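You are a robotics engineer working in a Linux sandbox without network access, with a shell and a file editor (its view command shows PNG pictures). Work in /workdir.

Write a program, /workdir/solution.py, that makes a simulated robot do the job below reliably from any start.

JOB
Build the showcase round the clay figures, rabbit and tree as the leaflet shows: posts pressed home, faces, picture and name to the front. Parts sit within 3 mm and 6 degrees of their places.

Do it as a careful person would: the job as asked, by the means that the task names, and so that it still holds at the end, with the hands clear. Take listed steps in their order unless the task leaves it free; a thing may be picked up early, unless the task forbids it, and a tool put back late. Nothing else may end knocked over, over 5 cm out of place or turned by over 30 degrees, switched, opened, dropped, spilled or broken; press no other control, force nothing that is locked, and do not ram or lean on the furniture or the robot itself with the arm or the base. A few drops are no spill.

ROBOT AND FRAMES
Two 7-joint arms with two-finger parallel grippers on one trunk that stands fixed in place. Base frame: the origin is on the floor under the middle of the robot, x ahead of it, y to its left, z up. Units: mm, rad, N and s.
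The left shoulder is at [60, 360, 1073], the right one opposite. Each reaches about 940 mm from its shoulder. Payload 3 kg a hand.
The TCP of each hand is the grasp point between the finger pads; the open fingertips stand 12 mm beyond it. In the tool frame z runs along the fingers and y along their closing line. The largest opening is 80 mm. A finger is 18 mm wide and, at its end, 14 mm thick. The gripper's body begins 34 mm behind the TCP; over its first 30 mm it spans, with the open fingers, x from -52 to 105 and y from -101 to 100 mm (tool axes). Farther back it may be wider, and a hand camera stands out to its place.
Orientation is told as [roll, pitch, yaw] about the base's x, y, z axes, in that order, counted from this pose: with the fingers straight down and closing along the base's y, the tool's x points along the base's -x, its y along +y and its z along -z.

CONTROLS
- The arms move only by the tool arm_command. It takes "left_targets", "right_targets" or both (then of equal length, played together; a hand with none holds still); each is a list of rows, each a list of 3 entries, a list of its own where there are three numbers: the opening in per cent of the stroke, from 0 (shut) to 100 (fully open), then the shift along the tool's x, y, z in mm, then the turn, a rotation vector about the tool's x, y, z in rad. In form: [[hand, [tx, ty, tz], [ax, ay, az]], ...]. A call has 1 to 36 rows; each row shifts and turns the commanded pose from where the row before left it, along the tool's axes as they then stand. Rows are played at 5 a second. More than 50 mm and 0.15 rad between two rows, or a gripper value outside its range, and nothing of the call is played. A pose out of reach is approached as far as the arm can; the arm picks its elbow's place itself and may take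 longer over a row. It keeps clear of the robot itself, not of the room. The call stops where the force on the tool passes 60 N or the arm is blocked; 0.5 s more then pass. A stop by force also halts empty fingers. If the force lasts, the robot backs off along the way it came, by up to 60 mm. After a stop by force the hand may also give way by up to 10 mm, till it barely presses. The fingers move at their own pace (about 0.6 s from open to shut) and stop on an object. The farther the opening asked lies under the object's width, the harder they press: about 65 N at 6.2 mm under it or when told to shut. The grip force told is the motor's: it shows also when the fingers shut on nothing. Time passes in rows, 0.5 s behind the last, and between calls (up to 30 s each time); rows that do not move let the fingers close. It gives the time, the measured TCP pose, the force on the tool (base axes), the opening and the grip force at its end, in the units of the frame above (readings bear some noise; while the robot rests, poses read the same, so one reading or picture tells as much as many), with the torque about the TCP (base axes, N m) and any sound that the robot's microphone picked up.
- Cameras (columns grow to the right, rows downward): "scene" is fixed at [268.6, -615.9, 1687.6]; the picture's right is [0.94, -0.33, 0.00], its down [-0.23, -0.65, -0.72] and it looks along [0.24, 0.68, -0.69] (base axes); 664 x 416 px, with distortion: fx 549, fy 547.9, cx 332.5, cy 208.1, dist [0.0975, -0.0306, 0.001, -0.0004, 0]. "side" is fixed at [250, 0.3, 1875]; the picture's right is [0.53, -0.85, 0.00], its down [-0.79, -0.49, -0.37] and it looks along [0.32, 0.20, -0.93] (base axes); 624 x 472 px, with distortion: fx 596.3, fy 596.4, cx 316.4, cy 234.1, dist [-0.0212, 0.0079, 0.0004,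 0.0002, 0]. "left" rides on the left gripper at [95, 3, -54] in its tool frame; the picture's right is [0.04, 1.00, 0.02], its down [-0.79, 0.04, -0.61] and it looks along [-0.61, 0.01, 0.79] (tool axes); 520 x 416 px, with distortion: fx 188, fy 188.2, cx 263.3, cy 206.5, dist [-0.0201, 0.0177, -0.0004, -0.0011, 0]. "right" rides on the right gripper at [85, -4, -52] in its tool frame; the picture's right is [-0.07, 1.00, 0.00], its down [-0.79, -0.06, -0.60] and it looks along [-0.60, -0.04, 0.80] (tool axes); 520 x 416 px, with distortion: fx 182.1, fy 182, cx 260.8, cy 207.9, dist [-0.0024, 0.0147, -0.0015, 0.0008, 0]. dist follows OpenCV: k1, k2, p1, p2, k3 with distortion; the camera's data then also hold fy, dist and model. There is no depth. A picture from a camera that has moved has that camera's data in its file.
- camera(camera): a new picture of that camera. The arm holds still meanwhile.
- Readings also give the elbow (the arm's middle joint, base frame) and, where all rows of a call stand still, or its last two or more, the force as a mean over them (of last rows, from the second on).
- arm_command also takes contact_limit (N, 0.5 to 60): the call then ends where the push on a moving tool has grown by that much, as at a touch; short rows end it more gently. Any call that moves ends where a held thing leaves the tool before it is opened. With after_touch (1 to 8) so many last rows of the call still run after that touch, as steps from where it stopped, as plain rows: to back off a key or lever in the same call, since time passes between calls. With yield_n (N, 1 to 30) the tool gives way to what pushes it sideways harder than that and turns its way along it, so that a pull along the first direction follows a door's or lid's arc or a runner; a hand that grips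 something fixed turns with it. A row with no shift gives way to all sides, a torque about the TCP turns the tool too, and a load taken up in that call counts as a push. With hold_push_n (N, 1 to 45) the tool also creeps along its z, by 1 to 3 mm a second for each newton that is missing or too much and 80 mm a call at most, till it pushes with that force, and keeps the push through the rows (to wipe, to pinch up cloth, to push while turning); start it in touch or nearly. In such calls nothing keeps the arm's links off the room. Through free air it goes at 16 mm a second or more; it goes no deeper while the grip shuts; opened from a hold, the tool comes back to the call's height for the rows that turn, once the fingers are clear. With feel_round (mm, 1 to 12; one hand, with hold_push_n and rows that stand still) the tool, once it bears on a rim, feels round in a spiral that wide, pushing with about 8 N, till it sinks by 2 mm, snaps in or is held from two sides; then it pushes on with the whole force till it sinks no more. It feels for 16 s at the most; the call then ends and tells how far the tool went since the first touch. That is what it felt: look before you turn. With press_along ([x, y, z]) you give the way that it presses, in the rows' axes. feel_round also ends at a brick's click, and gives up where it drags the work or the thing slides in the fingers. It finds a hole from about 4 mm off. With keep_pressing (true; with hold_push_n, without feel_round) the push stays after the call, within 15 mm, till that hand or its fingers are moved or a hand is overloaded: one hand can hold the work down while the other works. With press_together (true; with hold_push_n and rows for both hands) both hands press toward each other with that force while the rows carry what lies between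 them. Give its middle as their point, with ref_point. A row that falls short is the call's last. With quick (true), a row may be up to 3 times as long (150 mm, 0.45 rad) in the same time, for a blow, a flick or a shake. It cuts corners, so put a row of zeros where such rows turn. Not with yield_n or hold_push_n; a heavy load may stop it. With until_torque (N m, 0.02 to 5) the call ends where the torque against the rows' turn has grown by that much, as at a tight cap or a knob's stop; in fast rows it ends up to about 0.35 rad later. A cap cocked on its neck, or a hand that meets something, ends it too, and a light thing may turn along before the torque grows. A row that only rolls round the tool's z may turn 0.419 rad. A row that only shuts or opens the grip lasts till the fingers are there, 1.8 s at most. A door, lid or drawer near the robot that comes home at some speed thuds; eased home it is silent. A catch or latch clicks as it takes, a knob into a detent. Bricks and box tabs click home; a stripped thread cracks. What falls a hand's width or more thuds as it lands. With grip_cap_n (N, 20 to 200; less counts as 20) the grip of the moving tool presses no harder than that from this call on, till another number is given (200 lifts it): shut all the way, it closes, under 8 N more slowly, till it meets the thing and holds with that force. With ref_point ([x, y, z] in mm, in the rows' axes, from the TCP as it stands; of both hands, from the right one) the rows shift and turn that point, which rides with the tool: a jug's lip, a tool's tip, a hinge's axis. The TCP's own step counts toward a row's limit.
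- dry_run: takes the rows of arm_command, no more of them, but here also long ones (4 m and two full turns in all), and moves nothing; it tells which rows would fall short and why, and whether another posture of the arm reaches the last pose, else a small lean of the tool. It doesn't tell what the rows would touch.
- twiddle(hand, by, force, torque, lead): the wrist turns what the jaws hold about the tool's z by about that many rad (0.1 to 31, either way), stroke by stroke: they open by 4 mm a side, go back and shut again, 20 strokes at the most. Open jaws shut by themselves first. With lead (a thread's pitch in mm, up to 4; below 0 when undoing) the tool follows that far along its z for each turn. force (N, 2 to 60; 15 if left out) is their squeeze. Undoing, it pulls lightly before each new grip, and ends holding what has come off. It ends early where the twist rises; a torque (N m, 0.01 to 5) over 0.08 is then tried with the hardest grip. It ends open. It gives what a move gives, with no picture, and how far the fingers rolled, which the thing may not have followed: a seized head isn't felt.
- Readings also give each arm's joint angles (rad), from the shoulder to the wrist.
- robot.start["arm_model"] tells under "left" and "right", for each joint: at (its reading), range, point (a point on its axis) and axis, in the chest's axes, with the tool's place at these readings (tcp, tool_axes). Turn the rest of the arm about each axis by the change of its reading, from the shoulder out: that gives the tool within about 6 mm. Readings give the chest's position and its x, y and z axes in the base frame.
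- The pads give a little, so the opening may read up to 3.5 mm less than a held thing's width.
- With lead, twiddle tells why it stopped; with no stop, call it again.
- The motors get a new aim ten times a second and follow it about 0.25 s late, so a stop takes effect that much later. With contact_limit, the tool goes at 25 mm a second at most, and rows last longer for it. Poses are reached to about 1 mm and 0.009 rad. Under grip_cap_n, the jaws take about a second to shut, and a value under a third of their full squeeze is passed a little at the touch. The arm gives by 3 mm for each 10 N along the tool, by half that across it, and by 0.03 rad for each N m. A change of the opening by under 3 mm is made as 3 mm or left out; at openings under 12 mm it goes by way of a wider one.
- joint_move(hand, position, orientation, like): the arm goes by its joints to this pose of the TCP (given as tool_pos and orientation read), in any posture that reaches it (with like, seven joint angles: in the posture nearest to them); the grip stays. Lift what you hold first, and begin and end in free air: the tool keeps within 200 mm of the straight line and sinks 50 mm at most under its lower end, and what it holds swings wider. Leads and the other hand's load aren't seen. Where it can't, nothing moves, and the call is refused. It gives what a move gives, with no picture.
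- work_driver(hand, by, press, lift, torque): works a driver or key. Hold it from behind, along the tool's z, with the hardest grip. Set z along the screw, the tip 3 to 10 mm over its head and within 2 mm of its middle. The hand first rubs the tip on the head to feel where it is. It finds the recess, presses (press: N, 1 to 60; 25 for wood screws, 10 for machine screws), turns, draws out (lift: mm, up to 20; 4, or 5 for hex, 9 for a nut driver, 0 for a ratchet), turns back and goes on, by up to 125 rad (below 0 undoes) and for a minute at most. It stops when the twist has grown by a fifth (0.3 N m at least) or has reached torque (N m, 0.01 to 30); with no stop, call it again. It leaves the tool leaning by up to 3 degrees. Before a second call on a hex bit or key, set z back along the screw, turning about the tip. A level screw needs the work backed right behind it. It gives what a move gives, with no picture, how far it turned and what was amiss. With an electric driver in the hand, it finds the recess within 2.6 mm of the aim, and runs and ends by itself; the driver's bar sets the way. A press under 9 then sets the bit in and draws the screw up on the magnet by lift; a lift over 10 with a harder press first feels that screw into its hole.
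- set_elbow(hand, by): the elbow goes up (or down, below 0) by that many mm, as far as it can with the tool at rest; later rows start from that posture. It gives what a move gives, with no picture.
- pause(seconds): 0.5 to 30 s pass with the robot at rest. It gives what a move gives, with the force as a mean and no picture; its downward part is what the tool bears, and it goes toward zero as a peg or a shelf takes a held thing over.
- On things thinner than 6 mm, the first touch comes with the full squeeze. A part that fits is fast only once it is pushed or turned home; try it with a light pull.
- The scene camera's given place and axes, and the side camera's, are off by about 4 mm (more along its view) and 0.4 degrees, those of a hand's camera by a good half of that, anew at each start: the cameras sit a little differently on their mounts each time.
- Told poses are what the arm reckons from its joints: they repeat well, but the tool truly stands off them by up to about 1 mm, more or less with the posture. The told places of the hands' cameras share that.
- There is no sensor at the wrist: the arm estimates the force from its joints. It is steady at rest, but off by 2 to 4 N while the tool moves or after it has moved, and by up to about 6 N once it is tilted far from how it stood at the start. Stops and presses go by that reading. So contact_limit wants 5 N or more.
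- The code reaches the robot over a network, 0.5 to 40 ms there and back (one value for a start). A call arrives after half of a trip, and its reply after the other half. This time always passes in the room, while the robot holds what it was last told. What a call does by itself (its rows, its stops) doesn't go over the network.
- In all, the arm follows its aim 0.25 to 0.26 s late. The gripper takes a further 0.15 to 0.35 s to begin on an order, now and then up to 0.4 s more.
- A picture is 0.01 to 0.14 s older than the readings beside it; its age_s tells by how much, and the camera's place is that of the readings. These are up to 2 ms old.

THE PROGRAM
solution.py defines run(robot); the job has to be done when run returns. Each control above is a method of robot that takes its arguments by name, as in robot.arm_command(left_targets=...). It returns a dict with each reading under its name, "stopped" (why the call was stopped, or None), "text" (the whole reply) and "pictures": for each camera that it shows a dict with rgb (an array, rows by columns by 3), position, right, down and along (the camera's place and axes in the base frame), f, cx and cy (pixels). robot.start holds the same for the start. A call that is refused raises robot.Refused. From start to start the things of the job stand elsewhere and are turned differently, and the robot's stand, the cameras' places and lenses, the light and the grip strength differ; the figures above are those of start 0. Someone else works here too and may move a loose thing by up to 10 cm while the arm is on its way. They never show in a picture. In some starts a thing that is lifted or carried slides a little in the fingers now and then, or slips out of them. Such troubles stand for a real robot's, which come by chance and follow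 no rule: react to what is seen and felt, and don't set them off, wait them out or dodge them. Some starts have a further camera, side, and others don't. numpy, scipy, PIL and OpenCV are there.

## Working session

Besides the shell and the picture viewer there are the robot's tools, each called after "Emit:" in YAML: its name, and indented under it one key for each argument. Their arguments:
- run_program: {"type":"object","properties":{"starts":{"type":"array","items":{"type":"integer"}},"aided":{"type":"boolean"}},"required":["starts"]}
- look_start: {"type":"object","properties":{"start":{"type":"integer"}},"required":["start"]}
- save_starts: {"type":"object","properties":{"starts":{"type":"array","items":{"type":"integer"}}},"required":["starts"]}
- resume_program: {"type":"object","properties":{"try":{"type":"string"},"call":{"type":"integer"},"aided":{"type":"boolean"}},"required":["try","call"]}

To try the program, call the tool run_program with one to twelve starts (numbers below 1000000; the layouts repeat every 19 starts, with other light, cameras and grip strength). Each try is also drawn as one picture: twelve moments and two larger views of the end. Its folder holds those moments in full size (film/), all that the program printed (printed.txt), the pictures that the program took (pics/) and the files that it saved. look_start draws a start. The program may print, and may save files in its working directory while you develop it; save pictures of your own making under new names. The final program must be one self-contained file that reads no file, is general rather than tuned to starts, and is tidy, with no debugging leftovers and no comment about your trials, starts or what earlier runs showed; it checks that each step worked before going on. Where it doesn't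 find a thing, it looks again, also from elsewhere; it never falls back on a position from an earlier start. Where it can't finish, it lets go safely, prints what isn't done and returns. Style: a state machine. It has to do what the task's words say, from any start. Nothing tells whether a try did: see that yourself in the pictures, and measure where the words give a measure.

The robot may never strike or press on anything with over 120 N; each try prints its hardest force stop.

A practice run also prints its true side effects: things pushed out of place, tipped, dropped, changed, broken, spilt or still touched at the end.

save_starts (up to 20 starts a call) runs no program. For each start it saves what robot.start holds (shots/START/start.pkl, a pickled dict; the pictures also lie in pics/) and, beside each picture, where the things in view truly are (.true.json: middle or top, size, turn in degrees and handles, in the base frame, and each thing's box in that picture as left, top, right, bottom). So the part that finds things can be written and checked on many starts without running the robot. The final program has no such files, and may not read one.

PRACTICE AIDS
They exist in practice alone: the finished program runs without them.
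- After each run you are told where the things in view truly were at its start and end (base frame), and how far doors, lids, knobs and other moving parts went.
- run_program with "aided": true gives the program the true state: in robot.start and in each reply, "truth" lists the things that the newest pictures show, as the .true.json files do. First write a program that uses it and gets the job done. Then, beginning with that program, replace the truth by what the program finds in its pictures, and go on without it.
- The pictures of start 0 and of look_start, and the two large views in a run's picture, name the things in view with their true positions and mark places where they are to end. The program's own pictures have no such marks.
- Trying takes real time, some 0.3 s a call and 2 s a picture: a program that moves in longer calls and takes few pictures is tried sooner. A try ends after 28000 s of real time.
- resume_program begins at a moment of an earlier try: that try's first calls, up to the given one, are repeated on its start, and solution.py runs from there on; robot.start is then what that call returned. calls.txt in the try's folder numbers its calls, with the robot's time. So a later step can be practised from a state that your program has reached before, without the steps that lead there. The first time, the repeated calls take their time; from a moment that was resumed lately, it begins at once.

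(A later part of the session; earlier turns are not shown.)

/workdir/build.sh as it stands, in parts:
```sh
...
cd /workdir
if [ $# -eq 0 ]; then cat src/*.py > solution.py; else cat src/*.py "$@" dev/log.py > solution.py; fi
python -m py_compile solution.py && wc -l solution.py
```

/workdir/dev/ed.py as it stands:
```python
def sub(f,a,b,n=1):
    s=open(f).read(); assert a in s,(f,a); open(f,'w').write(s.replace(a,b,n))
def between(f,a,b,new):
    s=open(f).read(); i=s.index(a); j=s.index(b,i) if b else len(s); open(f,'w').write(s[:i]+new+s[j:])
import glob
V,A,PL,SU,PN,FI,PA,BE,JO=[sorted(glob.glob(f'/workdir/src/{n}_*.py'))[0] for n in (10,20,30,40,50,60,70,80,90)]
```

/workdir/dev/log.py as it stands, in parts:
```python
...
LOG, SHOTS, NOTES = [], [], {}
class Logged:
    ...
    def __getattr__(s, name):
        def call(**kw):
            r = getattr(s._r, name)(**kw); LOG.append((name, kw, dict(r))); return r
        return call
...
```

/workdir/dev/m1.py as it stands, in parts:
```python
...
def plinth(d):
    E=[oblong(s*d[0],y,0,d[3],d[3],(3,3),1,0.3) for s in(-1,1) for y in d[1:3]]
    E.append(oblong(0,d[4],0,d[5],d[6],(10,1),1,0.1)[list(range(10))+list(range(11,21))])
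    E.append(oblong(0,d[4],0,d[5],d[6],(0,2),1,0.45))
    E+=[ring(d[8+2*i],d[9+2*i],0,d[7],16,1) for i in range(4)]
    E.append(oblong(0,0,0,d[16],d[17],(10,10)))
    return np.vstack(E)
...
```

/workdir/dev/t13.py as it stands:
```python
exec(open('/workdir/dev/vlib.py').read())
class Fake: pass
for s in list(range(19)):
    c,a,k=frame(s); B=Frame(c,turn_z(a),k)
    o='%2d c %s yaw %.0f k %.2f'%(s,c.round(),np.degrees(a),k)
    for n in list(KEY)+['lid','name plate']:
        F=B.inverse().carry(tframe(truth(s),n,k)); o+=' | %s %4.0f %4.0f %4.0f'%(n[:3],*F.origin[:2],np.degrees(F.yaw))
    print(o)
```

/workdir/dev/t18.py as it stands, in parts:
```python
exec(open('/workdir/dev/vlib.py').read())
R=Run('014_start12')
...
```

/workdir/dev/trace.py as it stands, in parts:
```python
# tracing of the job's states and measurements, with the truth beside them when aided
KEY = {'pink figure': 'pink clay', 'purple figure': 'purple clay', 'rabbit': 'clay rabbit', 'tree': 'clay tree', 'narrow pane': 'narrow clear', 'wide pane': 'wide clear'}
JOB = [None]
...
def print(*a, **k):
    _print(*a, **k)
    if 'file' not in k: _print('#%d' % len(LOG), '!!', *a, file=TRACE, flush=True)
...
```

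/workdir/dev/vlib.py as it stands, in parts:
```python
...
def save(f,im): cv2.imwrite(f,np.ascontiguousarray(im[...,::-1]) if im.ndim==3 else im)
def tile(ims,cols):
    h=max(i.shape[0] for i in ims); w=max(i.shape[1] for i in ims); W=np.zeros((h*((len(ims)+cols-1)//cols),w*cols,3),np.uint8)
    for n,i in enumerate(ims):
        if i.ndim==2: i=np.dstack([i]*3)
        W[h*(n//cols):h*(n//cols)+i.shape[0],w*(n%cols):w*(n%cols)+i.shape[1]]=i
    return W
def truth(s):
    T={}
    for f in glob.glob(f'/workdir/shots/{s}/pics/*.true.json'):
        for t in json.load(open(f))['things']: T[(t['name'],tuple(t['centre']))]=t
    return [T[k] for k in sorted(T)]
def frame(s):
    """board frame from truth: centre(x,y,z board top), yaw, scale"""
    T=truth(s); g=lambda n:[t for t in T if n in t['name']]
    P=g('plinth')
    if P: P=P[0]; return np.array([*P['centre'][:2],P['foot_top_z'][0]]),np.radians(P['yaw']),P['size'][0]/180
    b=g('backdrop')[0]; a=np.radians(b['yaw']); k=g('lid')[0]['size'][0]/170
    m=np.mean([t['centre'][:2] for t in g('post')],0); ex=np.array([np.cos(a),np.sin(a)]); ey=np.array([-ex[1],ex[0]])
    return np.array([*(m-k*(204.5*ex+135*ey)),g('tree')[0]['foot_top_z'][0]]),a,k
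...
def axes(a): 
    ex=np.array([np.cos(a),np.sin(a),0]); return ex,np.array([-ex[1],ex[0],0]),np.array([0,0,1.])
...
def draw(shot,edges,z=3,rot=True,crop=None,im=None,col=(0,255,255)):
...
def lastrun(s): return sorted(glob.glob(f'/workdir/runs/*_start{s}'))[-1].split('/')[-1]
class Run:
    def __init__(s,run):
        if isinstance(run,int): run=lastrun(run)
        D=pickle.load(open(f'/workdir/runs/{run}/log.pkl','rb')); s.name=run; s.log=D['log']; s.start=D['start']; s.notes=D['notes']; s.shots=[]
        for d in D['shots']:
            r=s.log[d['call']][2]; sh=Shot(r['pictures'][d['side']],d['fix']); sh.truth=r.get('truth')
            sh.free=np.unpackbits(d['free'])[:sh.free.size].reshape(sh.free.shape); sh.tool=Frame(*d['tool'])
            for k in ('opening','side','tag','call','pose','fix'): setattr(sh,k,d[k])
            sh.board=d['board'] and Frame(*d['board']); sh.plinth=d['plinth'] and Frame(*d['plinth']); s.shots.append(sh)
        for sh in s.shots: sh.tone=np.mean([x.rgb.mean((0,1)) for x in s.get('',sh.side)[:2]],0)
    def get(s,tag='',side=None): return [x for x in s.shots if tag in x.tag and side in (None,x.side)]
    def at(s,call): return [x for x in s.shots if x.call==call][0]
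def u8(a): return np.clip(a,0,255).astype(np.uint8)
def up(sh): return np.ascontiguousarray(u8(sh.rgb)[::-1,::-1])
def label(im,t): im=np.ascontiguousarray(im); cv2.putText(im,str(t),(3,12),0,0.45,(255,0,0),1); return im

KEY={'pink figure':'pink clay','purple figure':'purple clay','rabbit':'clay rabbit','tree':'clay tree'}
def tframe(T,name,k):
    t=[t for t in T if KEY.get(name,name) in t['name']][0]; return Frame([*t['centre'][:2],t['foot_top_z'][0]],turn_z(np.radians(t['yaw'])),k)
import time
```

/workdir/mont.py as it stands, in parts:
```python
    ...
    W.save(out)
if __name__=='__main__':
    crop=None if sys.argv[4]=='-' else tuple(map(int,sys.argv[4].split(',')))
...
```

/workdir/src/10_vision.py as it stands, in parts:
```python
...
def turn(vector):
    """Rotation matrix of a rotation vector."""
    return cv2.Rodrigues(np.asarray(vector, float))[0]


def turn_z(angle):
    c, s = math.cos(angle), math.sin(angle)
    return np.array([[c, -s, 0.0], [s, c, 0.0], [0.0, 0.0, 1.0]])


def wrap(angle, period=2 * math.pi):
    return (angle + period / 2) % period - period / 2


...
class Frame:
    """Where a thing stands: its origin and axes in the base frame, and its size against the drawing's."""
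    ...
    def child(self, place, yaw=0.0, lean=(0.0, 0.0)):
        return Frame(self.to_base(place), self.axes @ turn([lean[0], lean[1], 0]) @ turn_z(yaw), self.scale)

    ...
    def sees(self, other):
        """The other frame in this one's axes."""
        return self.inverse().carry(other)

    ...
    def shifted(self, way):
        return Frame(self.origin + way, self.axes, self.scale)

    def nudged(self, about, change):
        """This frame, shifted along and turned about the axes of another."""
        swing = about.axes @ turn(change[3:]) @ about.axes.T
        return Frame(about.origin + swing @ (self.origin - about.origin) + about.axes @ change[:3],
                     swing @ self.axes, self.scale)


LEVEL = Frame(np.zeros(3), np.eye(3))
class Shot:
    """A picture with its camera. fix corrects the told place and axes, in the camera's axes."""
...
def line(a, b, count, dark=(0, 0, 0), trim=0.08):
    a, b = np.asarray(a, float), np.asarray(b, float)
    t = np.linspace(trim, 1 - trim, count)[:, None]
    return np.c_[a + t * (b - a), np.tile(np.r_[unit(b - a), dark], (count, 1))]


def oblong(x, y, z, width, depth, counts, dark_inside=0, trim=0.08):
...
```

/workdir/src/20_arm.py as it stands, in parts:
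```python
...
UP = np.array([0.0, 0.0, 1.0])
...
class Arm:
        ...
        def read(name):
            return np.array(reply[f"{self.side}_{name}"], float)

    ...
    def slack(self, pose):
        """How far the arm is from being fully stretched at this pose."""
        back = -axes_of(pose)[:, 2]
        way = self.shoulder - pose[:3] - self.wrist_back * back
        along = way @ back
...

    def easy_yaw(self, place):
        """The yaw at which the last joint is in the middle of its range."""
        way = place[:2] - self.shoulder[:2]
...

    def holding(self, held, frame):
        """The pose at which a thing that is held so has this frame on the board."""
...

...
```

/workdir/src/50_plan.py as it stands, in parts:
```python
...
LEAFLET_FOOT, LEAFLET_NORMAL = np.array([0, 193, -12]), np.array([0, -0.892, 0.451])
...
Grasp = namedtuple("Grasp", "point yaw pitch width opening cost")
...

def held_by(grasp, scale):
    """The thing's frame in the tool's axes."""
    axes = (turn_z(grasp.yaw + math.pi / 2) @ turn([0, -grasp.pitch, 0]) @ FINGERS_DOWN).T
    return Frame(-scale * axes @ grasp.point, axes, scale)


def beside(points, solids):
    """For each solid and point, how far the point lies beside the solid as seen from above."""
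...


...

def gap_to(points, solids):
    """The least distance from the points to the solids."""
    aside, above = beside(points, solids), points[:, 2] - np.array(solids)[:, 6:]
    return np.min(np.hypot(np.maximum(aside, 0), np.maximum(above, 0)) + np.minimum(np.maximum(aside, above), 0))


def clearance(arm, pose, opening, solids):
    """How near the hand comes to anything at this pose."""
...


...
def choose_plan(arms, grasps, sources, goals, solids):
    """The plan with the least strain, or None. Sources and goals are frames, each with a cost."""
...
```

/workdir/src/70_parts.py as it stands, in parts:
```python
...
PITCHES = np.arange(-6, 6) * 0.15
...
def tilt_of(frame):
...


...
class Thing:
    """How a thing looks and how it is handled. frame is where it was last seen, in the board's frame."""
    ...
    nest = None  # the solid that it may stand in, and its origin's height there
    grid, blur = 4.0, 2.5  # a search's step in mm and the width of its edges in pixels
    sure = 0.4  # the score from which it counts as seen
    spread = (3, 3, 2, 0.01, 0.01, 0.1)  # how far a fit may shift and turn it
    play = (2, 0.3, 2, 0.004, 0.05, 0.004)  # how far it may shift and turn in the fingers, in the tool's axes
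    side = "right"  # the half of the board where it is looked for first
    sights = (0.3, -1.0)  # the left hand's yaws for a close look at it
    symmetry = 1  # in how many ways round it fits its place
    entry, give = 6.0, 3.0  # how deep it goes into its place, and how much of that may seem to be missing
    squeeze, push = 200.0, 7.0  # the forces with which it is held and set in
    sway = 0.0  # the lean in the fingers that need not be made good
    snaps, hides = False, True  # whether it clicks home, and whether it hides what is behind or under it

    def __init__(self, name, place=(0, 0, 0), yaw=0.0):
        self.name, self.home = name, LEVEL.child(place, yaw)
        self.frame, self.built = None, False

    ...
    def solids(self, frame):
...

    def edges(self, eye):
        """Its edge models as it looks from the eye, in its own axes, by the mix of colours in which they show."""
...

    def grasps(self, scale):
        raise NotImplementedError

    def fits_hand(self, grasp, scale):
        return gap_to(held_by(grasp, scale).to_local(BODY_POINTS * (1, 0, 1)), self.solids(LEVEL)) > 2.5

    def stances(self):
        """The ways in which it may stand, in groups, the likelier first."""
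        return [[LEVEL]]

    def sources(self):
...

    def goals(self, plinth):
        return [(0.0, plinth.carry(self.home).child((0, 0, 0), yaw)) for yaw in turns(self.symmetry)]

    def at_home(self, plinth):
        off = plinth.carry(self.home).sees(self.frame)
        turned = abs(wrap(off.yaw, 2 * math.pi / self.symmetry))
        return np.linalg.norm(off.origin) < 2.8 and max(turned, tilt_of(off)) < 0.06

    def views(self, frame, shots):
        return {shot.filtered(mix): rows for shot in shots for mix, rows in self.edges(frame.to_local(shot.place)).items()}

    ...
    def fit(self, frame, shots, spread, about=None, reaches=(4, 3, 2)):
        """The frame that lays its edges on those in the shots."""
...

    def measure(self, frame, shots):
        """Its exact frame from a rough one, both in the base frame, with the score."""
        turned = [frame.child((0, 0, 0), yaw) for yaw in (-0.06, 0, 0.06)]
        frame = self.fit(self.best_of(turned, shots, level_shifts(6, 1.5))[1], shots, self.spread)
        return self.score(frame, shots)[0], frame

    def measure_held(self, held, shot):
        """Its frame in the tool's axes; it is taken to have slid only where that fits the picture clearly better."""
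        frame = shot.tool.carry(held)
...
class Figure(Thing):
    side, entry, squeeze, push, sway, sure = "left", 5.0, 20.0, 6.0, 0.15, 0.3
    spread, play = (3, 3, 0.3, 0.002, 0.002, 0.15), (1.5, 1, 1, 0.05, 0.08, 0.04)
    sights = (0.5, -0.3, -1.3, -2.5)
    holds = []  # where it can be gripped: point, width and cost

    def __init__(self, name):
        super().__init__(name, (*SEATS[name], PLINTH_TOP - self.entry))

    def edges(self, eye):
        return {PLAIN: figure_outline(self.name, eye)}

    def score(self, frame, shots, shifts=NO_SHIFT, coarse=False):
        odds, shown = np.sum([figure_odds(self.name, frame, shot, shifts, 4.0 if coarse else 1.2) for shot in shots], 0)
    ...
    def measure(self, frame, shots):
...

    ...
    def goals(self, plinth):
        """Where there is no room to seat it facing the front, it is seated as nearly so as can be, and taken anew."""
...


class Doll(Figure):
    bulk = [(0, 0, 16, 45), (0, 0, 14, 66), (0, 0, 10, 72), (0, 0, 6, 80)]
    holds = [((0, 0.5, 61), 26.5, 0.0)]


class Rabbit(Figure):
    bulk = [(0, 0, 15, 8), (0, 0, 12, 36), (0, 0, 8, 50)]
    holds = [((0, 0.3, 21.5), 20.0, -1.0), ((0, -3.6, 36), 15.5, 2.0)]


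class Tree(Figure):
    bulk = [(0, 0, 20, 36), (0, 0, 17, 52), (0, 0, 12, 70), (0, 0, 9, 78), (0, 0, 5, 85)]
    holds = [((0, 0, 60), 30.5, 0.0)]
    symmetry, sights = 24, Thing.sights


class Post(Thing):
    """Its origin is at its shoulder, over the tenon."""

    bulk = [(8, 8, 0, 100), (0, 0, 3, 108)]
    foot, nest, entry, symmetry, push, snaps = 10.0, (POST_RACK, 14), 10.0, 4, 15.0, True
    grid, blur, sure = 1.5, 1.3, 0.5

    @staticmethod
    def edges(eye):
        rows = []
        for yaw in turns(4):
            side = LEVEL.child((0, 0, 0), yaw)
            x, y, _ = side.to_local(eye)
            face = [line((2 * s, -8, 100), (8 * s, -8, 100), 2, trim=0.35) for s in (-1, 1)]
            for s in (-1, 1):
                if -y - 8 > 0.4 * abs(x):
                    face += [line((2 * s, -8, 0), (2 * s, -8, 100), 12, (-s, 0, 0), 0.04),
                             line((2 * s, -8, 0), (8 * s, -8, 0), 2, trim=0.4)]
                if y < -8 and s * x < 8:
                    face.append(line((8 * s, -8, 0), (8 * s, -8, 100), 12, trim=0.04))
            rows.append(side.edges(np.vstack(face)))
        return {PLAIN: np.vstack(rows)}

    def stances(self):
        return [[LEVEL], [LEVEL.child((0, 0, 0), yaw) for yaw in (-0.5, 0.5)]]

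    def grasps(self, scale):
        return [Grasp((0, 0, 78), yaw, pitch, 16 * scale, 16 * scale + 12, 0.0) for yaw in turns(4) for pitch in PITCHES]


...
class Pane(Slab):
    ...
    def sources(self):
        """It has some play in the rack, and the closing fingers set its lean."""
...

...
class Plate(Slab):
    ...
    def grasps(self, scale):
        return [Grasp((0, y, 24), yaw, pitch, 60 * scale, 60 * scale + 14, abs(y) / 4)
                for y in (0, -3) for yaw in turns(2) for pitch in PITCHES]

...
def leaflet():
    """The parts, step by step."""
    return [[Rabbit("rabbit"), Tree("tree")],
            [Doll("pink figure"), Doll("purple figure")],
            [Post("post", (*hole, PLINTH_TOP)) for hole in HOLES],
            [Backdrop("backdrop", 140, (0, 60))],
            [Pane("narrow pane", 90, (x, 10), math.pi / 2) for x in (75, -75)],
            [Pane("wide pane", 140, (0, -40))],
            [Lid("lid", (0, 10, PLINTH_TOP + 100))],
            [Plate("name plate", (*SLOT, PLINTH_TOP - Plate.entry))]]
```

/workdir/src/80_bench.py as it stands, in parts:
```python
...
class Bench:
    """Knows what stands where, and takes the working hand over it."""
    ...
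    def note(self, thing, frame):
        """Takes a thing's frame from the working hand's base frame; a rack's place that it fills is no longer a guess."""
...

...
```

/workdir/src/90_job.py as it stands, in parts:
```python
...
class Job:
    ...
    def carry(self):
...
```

```bash
cd /workdir && cat > /tmp/e.py <<'EOF'
exec(open('/workdir/dev/ed.py').read())
# ---- dev: light logs
sub('dev/log.py',"LOG.append((name, kw, dict(r))); return r","d = dict(r); d['pictures'] = {c: {k: v for k, v in p.items() if k != 'rgb'} for c, p in (r.get('pictures') or {}).items()}; LOG.append((name, kw, d)); return r")
between('dev/vlib.py','class Run:','def u8','''class Run:
    def __init__(s,run):
        if isinstance(run,int): run=lastrun(run)
        D=pickle.load(open(f'/workdir/runs/{run}/log.pkl','rb')); s.name=run; s.log=D['log']; s.start=D['start']; s.notes=D['notes']; s.info=D['shots']; s.cache={}; s.tones={}
        files=sorted([f for f in glob.glob(f'/workdir/runs/{run}/pics/*.png') if '/000_' not in f],key=lambda f:int(f.split('/')[-1].split('_')[0]))
        cams=[i for i,(n,k,r) in enumerate(s.log) if n=='camera']; s.files=dict(zip(cams,files))
    def pic(s,d):
        p=dict(s.log[d['call']][2]['pictures'][d['side']])
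        if 'rgb' not in p: p['rgb']=cv2.imread(s.files[d['call']])[...,::-1]
        return p
    def make(s,d):
        if d['call'] in s.cache: return s.cache[d['call']]
        if len(s.cache)>24: s.cache.clear()
        r=s.log[d['call']][2]; sh=s.cache[d['call']]=Shot(s.pic(d),d['fix']); sh.truth=r.get('truth')
        sh.free=np.unpackbits(d['free'])[:sh.free.size].reshape(sh.free.shape); sh.tool=Frame(*d['tool'])
        for k in ('opening','side','tag','call','pose','fix'): setattr(sh,k,d[k])
        sh.board=d['board'] and Frame(*d['board'])
        if sh.side not in s.tones: s.tones[sh.side]=np.mean([s.pic(x)['rgb'].mean((0,1)) for x in [x for x in s.info if x['side']==sh.side][:2]],0).astype(np.float32)
        sh.tone=s.tones[sh.side]; return sh
    def get(s,tag='',side=None,a=0,b=1e9): return [s.make(d) for d in s.info if tag in d['tag'] and side in (None,d['side']) and a<=d['call']<b]
    def at(s,call): return s.make([d for d in s.info if d['call']<=call][-1])
    def before(s,call,n): return [s.make(d) for d in [d for d in s.info if d['call']<call][-n:]]
    def state(s,call): return [x for x in s.notes['states'] if x['call']<=call][-1]
''')
# ---- 1
sub(V,"swing = about.axes @ turn(change[3:]) @ about.axes.T","swing = turn(about.axes @ change[3:])")
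# ---- planner: heights are surer than places
sub(PN,'''def gap_to(points, solids):
    """The least distance from the points to the solids."""
    aside, above = beside(points, solids), points[:, 2] - np.array(solids)[:, 6:]''','''def gap_to(points, solids):
    """The least distance from the points to the solids; heights are better known and count double."""
    aside, above = beside(points, solids), 2 * (points[:, 2] - np.array(solids)[:, 6:])''')
sub(PN,'''def held_by(''','''def tips_over(floor, pitch, scale):
    """The height of a grasp at which the fingertips stay just over a floor."""
    return floor + (12 * math.cos(pitch) + 9 * abs(math.sin(pitch)) + 2) / scale


def held_by(''')
sub(PA,"self.solids(LEVEL)) > 2.5","self.solids(LEVEL)) > 5")
between(PA,'''    def grasps(self, scale):
        return [Grasp(point, yaw''','''    def goals(self, plinth):
        """Where there''','''    def grasps(self, scale):
        point, width = self.head
        return [Grasp(point, yaw, pitch, width * scale, width * scale + 10, 0.0) for yaw in turns(24) for pitch in PITCHES]

''')
sub(PA,"    holds = []  # where it can be gripped: point, width and cost\n","    head = None  # where it is gripped, and its width there\n")
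sub(PA,"holds = [((0, 0.5, 61), 26.5, 0.0)]","head = (0, 0.5, 61), 26.5")
sub(PA,"holds = [((0, 0, 60), 30.5, 0.0)]\n    symmetry, sights = 24, Thing.sights","head = (0, 0, 60), 30.5\n    symmetry, sights, leeway = 24, Thing.sights, (2.8, 0.14)")
sub(PA,"    holds = [((0, 0.3, 21.5), 20.0, -1.0), ((0, -3.6, 36), 15.5, 2.0)]\n",'''
    def grasps(self, scale):
        """It sits steadiest when taken by the sides of its body; by its head or from front to back it may turn."""
        return [Grasp((0, y, tips_over(floor, pitch, scale)), yaw, pitch, width * scale, width * scale + 10,
                      cost + 2.5 * abs(math.sin(yaw)))
                for y, floor, width, cost in ((0.3, 7.5, 20.0, 0.0), (-3.6, 22.0, 15.5, 4.0))
                for yaw in turns(24) for pitch in PITCHES]
''')
sub(PA,"    entry, give = 6.0, 3.0","    leeway = 5.0, 0.06  # how far it may seem shifted and turned from its place\n    entry, give = 7.0, 3.0")
between(PA,"    def at_home(","    def views(",'''    def at_home(self, plinth, lenience):
        off = plinth.carry(self.home).sees(self.frame)
        turned = max(abs(wrap(off.yaw, 2 * math.pi / self.symmetry)), tilt_of(off))
        return np.linalg.norm(off.origin) < self.leeway[0] and turned < self.leeway[1] + lenience

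''')
sub(PA,"    sights = (0.5, -0.3, -1.3, -2.5)\n","    sights, leeway = (0.5, -0.3, -1.3, -2.5), (2.8, 0.06)\n")
sub(PA,"    grid, blur, sure = 1.5, 1.3, 0.5\n","    grid, blur, sure, leeway = 1.5, 1.3, 0.5, (9.0, 0.3)\n")
sub(PA,'''        return [Grasp((0, y, 24), yaw, pitch, 60 * scale, 60 * scale + 14, abs(y) / 4)
                for y in (0, -3) for yaw in turns(2) for pitch in PITCHES]''','''        return [Grasp((0, y, tips_over(self.entry + 0.5, pitch, scale)), yaw, pitch, 60 * scale, 60 * scale + 14, abs(y) / 4)
                for y in (0, -3) for yaw in turns(2) for pitch in PITCHES]''')
sub(PA,'''    def stances(self):
        return [[LEVEL.child((0, 0, 0), self.frame.yaw''','''    def measure(self, frame, shots):
        """It is taken to have slid far only where that fits the pictures clearly better."""
        near, far = self.fit(frame, shots, self.spread), super().measure(frame, shots)
        score = self.score(near, shots)[0]
        return far if far[0] > score + 0.1 else (score, near)

    def stances(self):
        return [[LEVEL.child((0, 0, 0), self.frame.yaw''')
EOF
python /tmp/e.py && cat > dev/t20.py <<'EOF'
# offline planner check on all saved starts, from the truth
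exec(open('/workdir/dev/vlib.py').read())
import os
class R: pass
def setup(s):
    r=R(); r.start=pickle.load(open(f'/workdir/shots/{s}/start.pkl','rb'))
    steps=leaflet(); parts=sum(steps,[]); b=Bench(r,parts); c,a,k=frame(s); B=Frame(c,turn_z(a),k)
    for arm in b.arms.values(): arm.board=B
    T=truth(s); K=dict(KEY,**{'narrow pane':'narrow clear','wide pane':'wide clear'}); F={}
    for p in parts:
        L=[t for t in T if K.get(p.name,p.name) in t['name']]; n=[q for q in parts if q.name==p.name].index(p)
        if n>=len(L): return None
        t=L[n]; f=B.sees(Frame([*t['centre'][:2],t['foot_top_z'][0]+k*p.foot],turn_z(np.radians(t['yaw'])),k))
        if p.nest and beside(f.origin[None],p.nest[:1])[0,0]<0: f.origin[2]=p.nest[1]
        elif abs(f.origin[2])<2: f.origin[2]=0
        F[p]=f
    return b,steps,F,B
if __name__=='__main__':
  for s in [int(x) for x in sys.argv[1:]]:
    S=setup(s)
    if not S: print(s,'incomplete truth'); continue
    b,steps,F,B=S; k=B.scale; out='%d(%d) k%.2f'%(s,s%19,k)
    for p in b.parts:
        if isinstance(p,Figure): b.note(p,B.carry(F[p]))
    for step in steps:
        todo=list(step); fails=0
        while todo:
            p=todo.pop(0); b.arm=b.arms[p.side]; b.note(p,B.carry(F[p]))
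            for go in range(3):
                arms=sorted(b.arms.values(),key=lambda a:a is not b.arm)
                plan=choose_plan(arms,[g for g in p.grasps(k) if p.fits_hand(g,k)],p.sources(),p.goals(b.plinth.frame),b.solids(p))
                if not plan: break
                a,g,src,goal=plan; H=held_by(g,k); P=[a.holding(H,f) for f in (src,goal)]
                room=min(clearance(a,q,g.opening,b.solids(p)) for q in P); sl=min(min(a.slack(q),a.slack(shifted(q,140*UP))) for q in P)
                p.frame=goal; home=p.at_home(b.plinth.frame,0)
                if room<5 or sl<25 or (abs(g.pitch)>0.4 or not home) and not isinstance(p,Plate) or isinstance(p,Rabbit) or go==2:
                    out+=' | %s %s x%d z%d y%d p%.2f r%.1f s%d%s'%(p.name[:6],a.side[0],g.point[0],g.point[2],round(np.degrees(g.yaw)),g.pitch,room,sl,'' if home else ' via')
                if home: break
            if not plan:
                out+=' | %s NONE'%p.name[:6]; fails+=1
                if fails<len(step): todo.append(p); continue
                out+='!!!'; p.frame=p.home
            p.built=True; fails=0
    print(out,flush=True)
EOF
export OMP_NUM_THREADS=1; (python dev/t20.py 0 1 2 3 4 5 6 7 8 9 > /tmp/p1 & python dev/t20.py 10 11 12 13 14 15 16 17 18 31 50 > /tmp/p2; wait); cat /tmp/p1 /tmp/p2
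```

```text
0(0) k1.01 | rabbit l x0 z21 y45 p0.00 r9.0 s202 | post r x0 z78 y270 p0.15 r8.8 s9 | name p r x0 z21 y0 p0.00 r19.2 s184 via
1(1) k1.02 | rabbit l x0 z22 y315 p-0.15 r8.4 s98 | purple l x0 z61 y225 p0.45 r2.9 s197 | name p r x0 z21 y0 p0.00 r19.4 s331 via
2(2) k1.03 | rabbit r x0 z24 y90 p-0.60 r1.9 s103 | wide p l x0 z90 y-90 p0.00 r15.6 s23 | name p r x0 z21 y0 p0.00 r19.4 s337 via
3(3) k1.00 | rabbit l x0 z24 y240 p-0.45 r9.0 s157 | post l x0 z78 y90 p0.60 r10.4 s38 | post l x0 z78 y90 p0.75 r13.3 s29 | name p r x0 z21 y0 p0.00 r19.0 s158 via
4(4) k0.93 | rabbit l x0 z38 y240 p0.15 r4.0 s119 | pink f l x0 z61 y195 p0.00 r7.8 s16 | post l x0 z78 y90 p0.75 r2.7 s9 | post NONE | post NONE | post r x0 z78 y270 p0.30 r11.3 s12 | post NONE | post r x0 z78 y90 p0.45 r10.3 s15 | post r x0 z78 y180 p0.45 r7.3 s32 | name p r x0 z22 y0 p0.00 r18.0 s139 via
5(5) k1.02 | rabbit r x0 z23 y135 p0.30 r8.6 s72 | name p r x0 z21 y0 p0.00 r19.3 s289 via
6(6) k1.02 | rabbit NONE | rabbit NONE | rabbit NONE!!! | backdr l x0 z90 y-90 p0.30 r11.4 s24 | name p r x0 z21 y0 p0.00 r19.2 s220 via
7(7) k1.01 | rabbit r x0 z21 y180 p0.00 r9.1 s33 | backdr l x0 z90 y-90 p0.30 r10.1 s8 | name p r x0 z21 y0 p0.00 r19.2 s296 via
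8(8) k0.96 | rabbit l x0 z39 y270 p0.45 r7.2 s166 | purple l x0 z61 y315 p0.30 r4.4 s289 | name p r x0 z22 y0 p0.00 r18.3 s157 via
9(9) k0.92 | rabbit l x0 z25 y150 p-0.45 r2.5 s204 | purple l x0 z61 y285 p-0.45 r5.0 s194 | name p r x0 z22 y0 p0.00 r17.8 s193 via
10(10) k1.00 | rabbit l x0 z23 y195 p0.30 r5.3 s145 | name p r x0 z21 y0 p0.00 r19.0 s336 via
11(11) k0.96 | rabbit r x0 z39 y180 p-0.90 r2.8 s47 | pink f r x0 z61 y240 p0.60 r7.9 s23 via | purple l x0 z61 y180 p0.15 r15.6 s34 via | purple r x0 z61 y315 p-0.15 r2.0 s50 | backdr NONE!!! | wide p NONE!!! | name p r x0 z22 y0 p0.00 r18.3 s224 via
12(12) k0.95 | rabbit l x0 z24 y0 p0.30 r7.5 s25 | backdr r x0 z90 y90 p0.60 r3.7 s10 | narrow l x12 z90 y-90 p0.30 r11.1 s20 | wide p r x50 z90 y90 p0.75 r3.1 s12 | name p r x0 z22 y0 p0.00 r18.3 s237 via
13(13) k0.93 | rabbit l x0 z25 y240 p-0.60 r8.7 s116 | name p r x0 z22 y0 p0.00 r18.0 s359 via
14(14) k1.02 | rabbit NONE | rabbit l x0 z24 y15 p0.60 r6.6 s217 | name p r x0 z21 y0 p0.00 r19.3 s392 via
15(15) k1.02 | rabbit l x0 z23 y30 p0.30 r9.1 s115 | purple r x0 z61 y90 p-0.45 r6.8 s85 | name p r x0 z21 y0 p0.00 r19.4 s350 via
16(16) k1.02 | rabbit l x0 z24 y45 p0.60 r7.6 s145 | post r x0 z78 y270 p-0.15 r21.2 s17 | name p r x0 z21 y0 p0.00 r19.3 s231 via
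17(17) k1.00 | rabbit l x0 z38 y15 p-0.30 r2.0 s185 | name p r x0 z21 y0 p0.00 r19.0 s247 via
18(18) k0.96 | rabbit l x0 z25 y195 p-0.60 r8.8 s148 | post l x0 z78 y180 p0.45 r10.1 s35 | name p r x0 z22 y0 p0.00 r18.4 s155 via
31(12) k0.95 | rabbit l x0 z24 y0 p0.30 r7.6 s24 | backdr r x0 z90 y90 p0.60 r4.1 s10 | narrow l x12 z90 y-90 p0.30 r11.0 s20 | wide p r x50 z90 y90 p0.75 r2.6 s12 | name p r x0 z22 y0 p0.00 r18.2 s236 via
50(12) k0.95 | rabbit l x0 z24 y0 p0.30 r7.6 s24 | backdr r x0 z90 y90 p0.60 r4.1 s10 | narrow l x12 z90 y-90 p0.30 r11.0 s20 | wide p r x50 z90 y90 p0.75 r2.6 s12 | name p r x0 z22 y0 p0.00 r18.2 s236 via
```

```bash
cd /workdir && export OMP_NUM_THREADS=1; python dev/t13.py | sed -e 's/  */ /g' | cut -c1-130; cat > /tmp/a.py <<'EOF'
import sys; sys.argv=sys.argv[:1]
exec(open('/workdir/dev/t20.py').read())
import os
for s in sorted(int(x) for x in os.listdir('shots')):
    if s%19 not in (11,12,7): continue
    S=setup(s)
    if not S: continue
    b,steps,F,B=S; k=B.scale; out='%d(%d)'%(s,s%19)
    for p in b.parts:
        if isinstance(p,Pane) and p.bulk[0][0]>50:
            a=b.arms['left']; f=Frame(F[p].origin,turn_z(wrap(F[p].yaw,np.pi)))
            sl=[max(a.slack(a.holding(held_by(Grasp((x,0,90),-np.pi/2,pi,3,17,0),k),f)) for pi in PITCHES) for x in (-50,0,50)]
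            out+=' | %s y%d %s goal %d'%(p.name,f.origin[1],np.round(sl),a.slack(a.holding(held_by(Grasp((0,0,90),-np.pi/2,0,3,17,0),k),p.home)))
    print(out)
EOF
python /tmp/a.py
```

```text
 0 c [603. 146. 752.] yaw -77 k 1.01 | pin -42 154 157 | pur -182 -52 -49 | rab -263 -71 -120 | tre -136 -70 144 | lid 202 -44 -82
 1 c [540. 74. 761.] yaw -95 k 1.02 | pin -227 -63 -52 | pur -188 -48 172 | rab -59 141 23 | tre -124 -75 -147 | lid 207 -53 149 |
 2 c [606. -67. 762.] yaw -102 k 1.03 | pin -233 -30 4 | pur -44 120 95 | rab -191 -69 75 | tre -138 -65 73 | lid 214 -49 -160 | n
 3 c [634. 147. 750.] yaw -78 k 1.00 | pin -209 -74 150 | pur -80 109 166 | rab -267 -78 -157 | tre -139 -61 -142 | lid 217 -51 23
 4 c [694. 123. 754.] yaw -88 k 0.93 | pin -85 150 127 | pur -236 -38 -67 | rab -186 -71 164 | tre -138 -78 -98 | lid 223 -50 22 |
 5 c [627. -88. 746.] yaw -94 k 1.02 | pin -207 -73 -168 | pur -257 -66 156 | rab -52 136 -87 | tre -133 -51 130 | lid 223 -44 166
 6 c [678. -23. 754.] yaw -91 k 1.02 | pin -246 -74 -110 | pur -179 -48 102 | rab -91 153 127 | tre -125 -59 -100 | lid 219 -36 -2
 7 c [640. -54. 744.] yaw -102 k 1.01 | pin -250 -50 -140 | pur -169 -70 132 | rab -29 117 -129 | tre -125 -60 55 | lid 204 -40 -1
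 8 c [603. 211. 754.] yaw -81 k 0.96 | pin -263 -77 -33 | pur -186 -59 15 | rab -84 126 148 | tre -132 -75 122 | lid 212 -52 -164 
 9 c [556. 186. 751.] yaw -77 k 0.92 | pin -182 -81 -113 | pur -256 -58 158 | rab -97 123 98 | tre -132 -51 145 | lid 211 -30 87 |
10 c [546. 6. 756.] yaw -91 k 1.00 | pin -52 125 -178 | pur -259 -57 107 | rab -178 -51 -151 | tre -122 -75 164 | lid 210 -28 -24 
11 c [710. -63. 748.] yaw -102 k 0.96 | pin -90 108 -161 | pur -241 -42 175 | rab -194 -52 -10 | tre -134 -67 -86 | lid 203 -37 -1
12 c [ 700. -142. 756.] yaw -100 k 0.95 | pin -73 116 95 | pur -194 -44 -88 | rab -239 -72 -9 | tre -129 -49 -105 | lid 221 -41 20
13 c [551. -28. 755.] yaw -100 k 0.93 | pin -196 -73 -53 | pur -262 -68 -135 | rab -70 128 -10 | tre -125 -61 -0 | lid 239 -42 77 
14 c [549. -48. 762.] yaw -104 k 1.02 | pin -73 154 64 | pur -248 -55 -161 | rab -195 -67 -4 | tre -149 -57 -164 | lid 229 -34 -15
15 c [561. -99. 744.] yaw -93 k 1.02 | pin -212 -63 -167 | pur -84 107 -142 | rab -271 -55 -117 | tre -144 -49 -78 | lid 202 -17 1
16 c [628. 52. 761.] yaw -86 k 1.02 | pin -193 -64 -92 | pur -75 127 17 | rab -234 -56 -118 | tre -142 -70 133 | lid 202 -46 -179 
17 c [566. 115. 744.] yaw -83 k 1.00 | pin -75 122 61 | pur -173 -72 -80 | rab -232 -34 176 | tre -125 -58 -6 | lid 228 -36 -163 |
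18 c [610. 171. 757.] yaw -75 k 0.96 | pin -228 -41 -77 | pur -205 -78 5 | rab -83 125 46 | tre -128 -69 27 | lid 215 -61 -39 | na
7(7) | backdrop y136 [15. 15. 13.] goal 38 | wide pane y92 [60. 60. 58.] goal 131
11(11) | backdrop y87 [-1. -2. -4.] goal -22 | wide pane y137 [-48. -49. -51.] goal 67
12(12) | backdrop y95 [ -4.  -8. -13.] goal -57 | wide pane y140 [-47. -50. -55.] goal 27
31(12) | backdrop y95 [ -4.  -8. -13.] goal -57 | wide pane y139 [-47. -50. -55.] goal 26
50(12) | backdrop y95 [ -4.  -8. -13.] goal -57 | wide pane y139 [-47. -50. -55.] goal 26
201(11) | backdrop y87 [-1. -2. -4.] goal -22 | wide pane y132 [-44. -45. -47.] goal 67
202(12) | backdrop y89 [ 1. -3. -8.] goal -57 | wide pane y139 [-47. -50. -55.] goal 26
216(7) | backdrop y136 [15. 15. 13.] goal 38 | wide pane y92 [60. 59. 58.] goal 131
220(11) | backdrop y92 [-5. -6. -8.] goal -21 | wide pane y137 [-48. -49. -51.] goal 67
1000(12) | backdrop y95 [ -4.  -8. -13.] goal -57 | wide pane y139 [-47. -50. -55.] goal 26
200001(7) | backdrop y136 [15. 14. 12.] goal 38 | wide pane y92 [60. 59. 57.] goal 131
200005(11) | backdrop y92 [-5. -6. -8.] goal -22 | wide pane y137 [-48. -49. -51.] goal 67
200006(12) | backdrop y89 [ 1. -3. -8.] goal -57 | wide pane y139 [-47. -50. -55.] goal 26
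200020(7) | backdrop y136 [15. 15. 13.] goal 38 | wide pane y92 [60. 59. 57.] goal 131
```

```bash
cd /workdir && export OMP_NUM_THREADS=1; cat > /tmp/a.py <<'EOF'
import sys; sys.argv=sys.argv[:1]
exec(open('/workdir/dev/t20.py').read())
for s in (6,11,2,17):
  b,steps,F,B=setup(s); k=B.scale
  for p in b.parts:
    if isinstance(p,Figure): b.note(p,B.carry(F[p]))
  p=b.parts[0]; S=b.solids(p); res=[]
  for a in b.arms.values():
    for y,fl,w in ((0.3,7.5,20),(-3.6,22,15.5),(-2.7,36,5)):
      for yaw in turns(36):
        for pi in np.arange(-8,7)*0.15:
            g=Grasp((0,y,tips_over(fl,pi,k)),yaw,pi,w*k,w*k+10,0); P=a.holding(held_by(g,k),p.frame)
            if abs(P[3]-a.easy_yaw(P))>2.5 or a.slack(P)<10: continue
            res.append((clearance(a,P,g.opening,S),a.side,fl,round(np.degrees(yaw)),round(np.degrees(wrap(yaw+p.frame.yaw))),round(pi,2),round(a.slack(P)),p.fits_hand(g,k)))
  print(s,p.frame.origin,np.degrees(p.frame.yaw).round())
  for fl in (7.5,22,36):
    for r in sorted([r for r in res if r[2]==fl],reverse=True)[:4]: print('   %.1f'%r[0],*r[1:])
b,steps,F,B=setup(11); k=B.scale
for q in b.parts[:8]: q.frame=q.home; b.note(q,B.carry(F[q])); q.frame=q.home
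p=b.parts[8]; b.note(p,B.carry(F[p])); a=b.arms['right']; S=b.solids(p)
for x in (0,25,50,60):
  for yaw,pi in ((1,.45),(1,.6),(1,.75),(-1,-.6),(-1,-.9),(-1,-1.2)):
    g=Grasp((x,0,90),yaw*np.pi/2,pi,3,17,0); H=held_by(g,k); P=[a.holding(H,f) for f in (p.frame,p.home,p.home.shifted(10*UP),p.home.shifted(20*UP))]
    print(x,yaw,pi,p.fits_hand(g,k),'slack',[round(a.slack(q)) for q in P[:2]],'room',[round(clearance(a,q,17,S),1) for q in P],'twist %.1f'%(P[0][3]-a.easy_yaw(P[0])))
EOF
python /tmp/a.py | sed 's/np.float64//g'
```

```text
6 [-91.21 152.86   0.  ] 127.0
   -5.1 right 7.5 90 -143 -0.9 11 True
   -5.1 left 7.5 90 -143 -0.9 28 True
   -5.3 left 7.5 90 -143 -0.75 25 True
   -5.7 left 7.5 50 177 -0.75 63 True
   -4.9 right 22 90 -143 -1.05 12 True
   -4.9 left 22 90 -143 -1.05 29 True
   -5.1 right 22 90 -143 -0.75 13 True
   -5.1 left 22 90 -143 -0.75 25 True
   -3.7 left 36 90 -143 -1.2 31 True
   -3.9 left 36 100 -133 -0.9 10 True
   -4.5 right 36 290 57 0.75 10 True
   -4.6 right 36 90 -143 -0.75 17 True
11 [-194.36  -52.01    0.  ] -10.0
   -0.1 right 7.5 180 170 -1.2 39 True
   -0.1 left 7.5 180 170 -1.2 181 True
   -0.4 right 7.5 50 40 0.3 46 True
   -0.4 left 7.5 50 40 0.3 152 True
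   3.9 right 22 180 170 -1.05 47 True
   3.9 left 22 180 170 -1.05 196 True
   3.9 right 22 180 170 -1.2 44 True
   3.9 left 22 180 170 -1.2 188 True
   8.9 right 36 180 170 -1.05 50 True
   8.9 left 36 180 170 -1.05 202 True
   8.9 left 36 180 170 -1.2 191 True
   8.9 right 36 180 170 -1.2 48 True
2 [-191.34  -68.52   -0.  ] 75.0
   3.9 right 7.5 100 175 -1.05 123 True
   3.9 left 7.5 100 175 -1.05 297 True
   3.5 right 7.5 100 175 -0.9 125 True
   3.5 left 7.5 100 175 -0.9 307 True
   5.8 right 22 60 135 -1.05 15 True
   3.6 right 22 60 135 -0.9 28 True
   3.1 right 22 70 145 -0.9 56 True
   2.7 right 22 70 145 -1.05 46 True
   10.8 left 36 100 175 -0.6 322 True
   10.8 right 36 280 -5 0.6 129 True
   10.8 right 36 100 175 -0.6 129 True
   10.8 left 36 280 -5 0.6 322 True
17 [-231.89  -34.33    0.  ] 176.0
   2.7 left 7.5 140 -44 0.6 401 True
   -1.3 left 7.5 130 -54 0.45 389 True
   -1.6 left 7.5 140 -44 0.75 404 True
   -2.0 left 7.5 130 -54 0.6 395 True
   3.2 left 22 150 -34 0.75 411 True
   1.4 right 22 20 -164 -0.45 30 True
   1.4 left 22 20 -164 -0.45 402 True
   0.9 right 22 200 16 0.45 30 True
   6.7 left 36 160 -24 0.45 412 True
   6.5 left 36 150 -34 0.3 396 True
   6.0 left 36 160 -24 0.9 413 True
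   6.0 left 36 160 -24 0.75 418 True
0 1 0.45 True slack [-40, 88] room [(-0.9), (12.7), (17.5), (24.5)] twist 0.0
0 1 0.6 True slack [-27, 98] room [(-0.9), (11.1), (12.7), (13.5)] twist 0.0
0 1 0.75 True slack [-18, 105] room [(-0.9), (10.6), (10.6), (10.6)] twist 0.0
0 -1 -0.6 False slack [-27, 98] room [(3.4), (-4.7), (-0.4), (18.3)] twist -3.1
0 -1 -0.9 False slack [-12, 110] room [(-3.8), (-4.2), (-4.2), (-4.2)] twist -3.1
0 -1 -1.2 False slack [-7, 111] room [(-3.8), (-6.5), (-6.5), (-6.0)] twist -3.1
25 1 0.45 True slack [-25, 100] room [(-0.9), (7.8), (14.0), (30.0)] twist 0.1
25 1 0.6 True slack [-13, 109] room [(-0.9), (9.1), (15.5), (30.3)] twist 0.1
25 1 0.75 True slack [-4, 115] room [(-0.9), (3.6), (10.3), (27.4)] twist 0.1
25 -1 -0.6 True slack [-13, 109] room [(3.4), (5.9), (14.5), (26.0)] twist -3.1
25 -1 -0.9 False slack [2, 119] room [(-0.9), (-1.5), (3.2), (8.1)] twist -3.1
25 -1 -1.2 False slack [7, 120] room [(-0.9), (-2.6), (-2.6), (-2.6)] twist -3.1
50 1 0.45 True slack [-10, 110] room [(9.9), (-1.0), (6.9), (11.2)] twist 0.1
50 1 0.6 True slack [1, 119] room [(9.9), (-0.7), (5.3), (11.5)] twist 0.1
50 1 0.75 True slack [10, 125] room [(3.8), (-0.9), (4.3), (11.7)] twist 0.1
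50 -1 -0.6 True slack [1, 119] room [(1.1), (-0.7), (5.3), (11.5)] twist -3.1
50 -1 -0.9 True slack [16, 128] room [(-1.3), (-0.9), (4.5), (11.9)] twist -3.1
50 -1 -1.2 True slack [20, 128] room [(-4.7), (-0.4), (5.6), (9.9)] twist -3.1
60 1 0.45 True slack [-5, 114] room [(10.4), (0.9), (0.9), (1.8)] twist 0.1
60 1 0.6 True slack [7, 122] room [(5.3), (0.9), (0.9), (3.3)] twist 0.1
60 1 0.75 True slack [15, 128] room [(1.0), (0.9), (0.9), (4.3)] twist 0.1
60 -1 -0.6 True slack [7, 122] room [(1.1), (0.9), (0.9), (3.3)] twist -3.1
60 -1 -0.9 True slack [21, 132] room [(-4.7), (0.9), (0.9), (3.8)] twist -3.1
60 -1 -1.2 True slack [25, 131] room [(-3.2), (0.9), (0.9), (4.6)] twist -3.1
```

```bash
cd /workdir && export OMP_NUM_THREADS=1; cat > /tmp/a.py <<'EOF'
import sys; sys.argv=sys.argv[:1]
exec(open('/workdir/dev/t20.py').read())
import os
ims=[]
for s in sorted(int(x) for x in os.listdir('shots')):
  if s%19!=6: continue
  b,steps,F,B=setup(s); st=pickle.load(open(f'shots/{s}/start.pkl','rb'))
  print(s,list(st['pictures']))
  if 'side' not in st['pictures']: continue
  for c in ('scene','side'):
    sh=Shot(st['pictures'][c]); up_=np.array([0,.451,.892])
    E=np.vstack([line((-210,193,-12),(210,193,-12),40),line(LEAFLET_FOOT+(-210,0,0)+297*up_,LEAFLET_FOOT+(210,0,0)+297*up_,40),oblong(5,32,0,580,250,(40,20)),oblong(-195,67,15,70,160,(8,16))])
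    ims.append(draw(sh,B.edges(E),z=2,rot=False,crop=10))
  break
save('v/a.png',tile(ims,2))
EOF
python /tmp/a.py
```

```text
6 ['scene', 'right', 'left', 'side']
```

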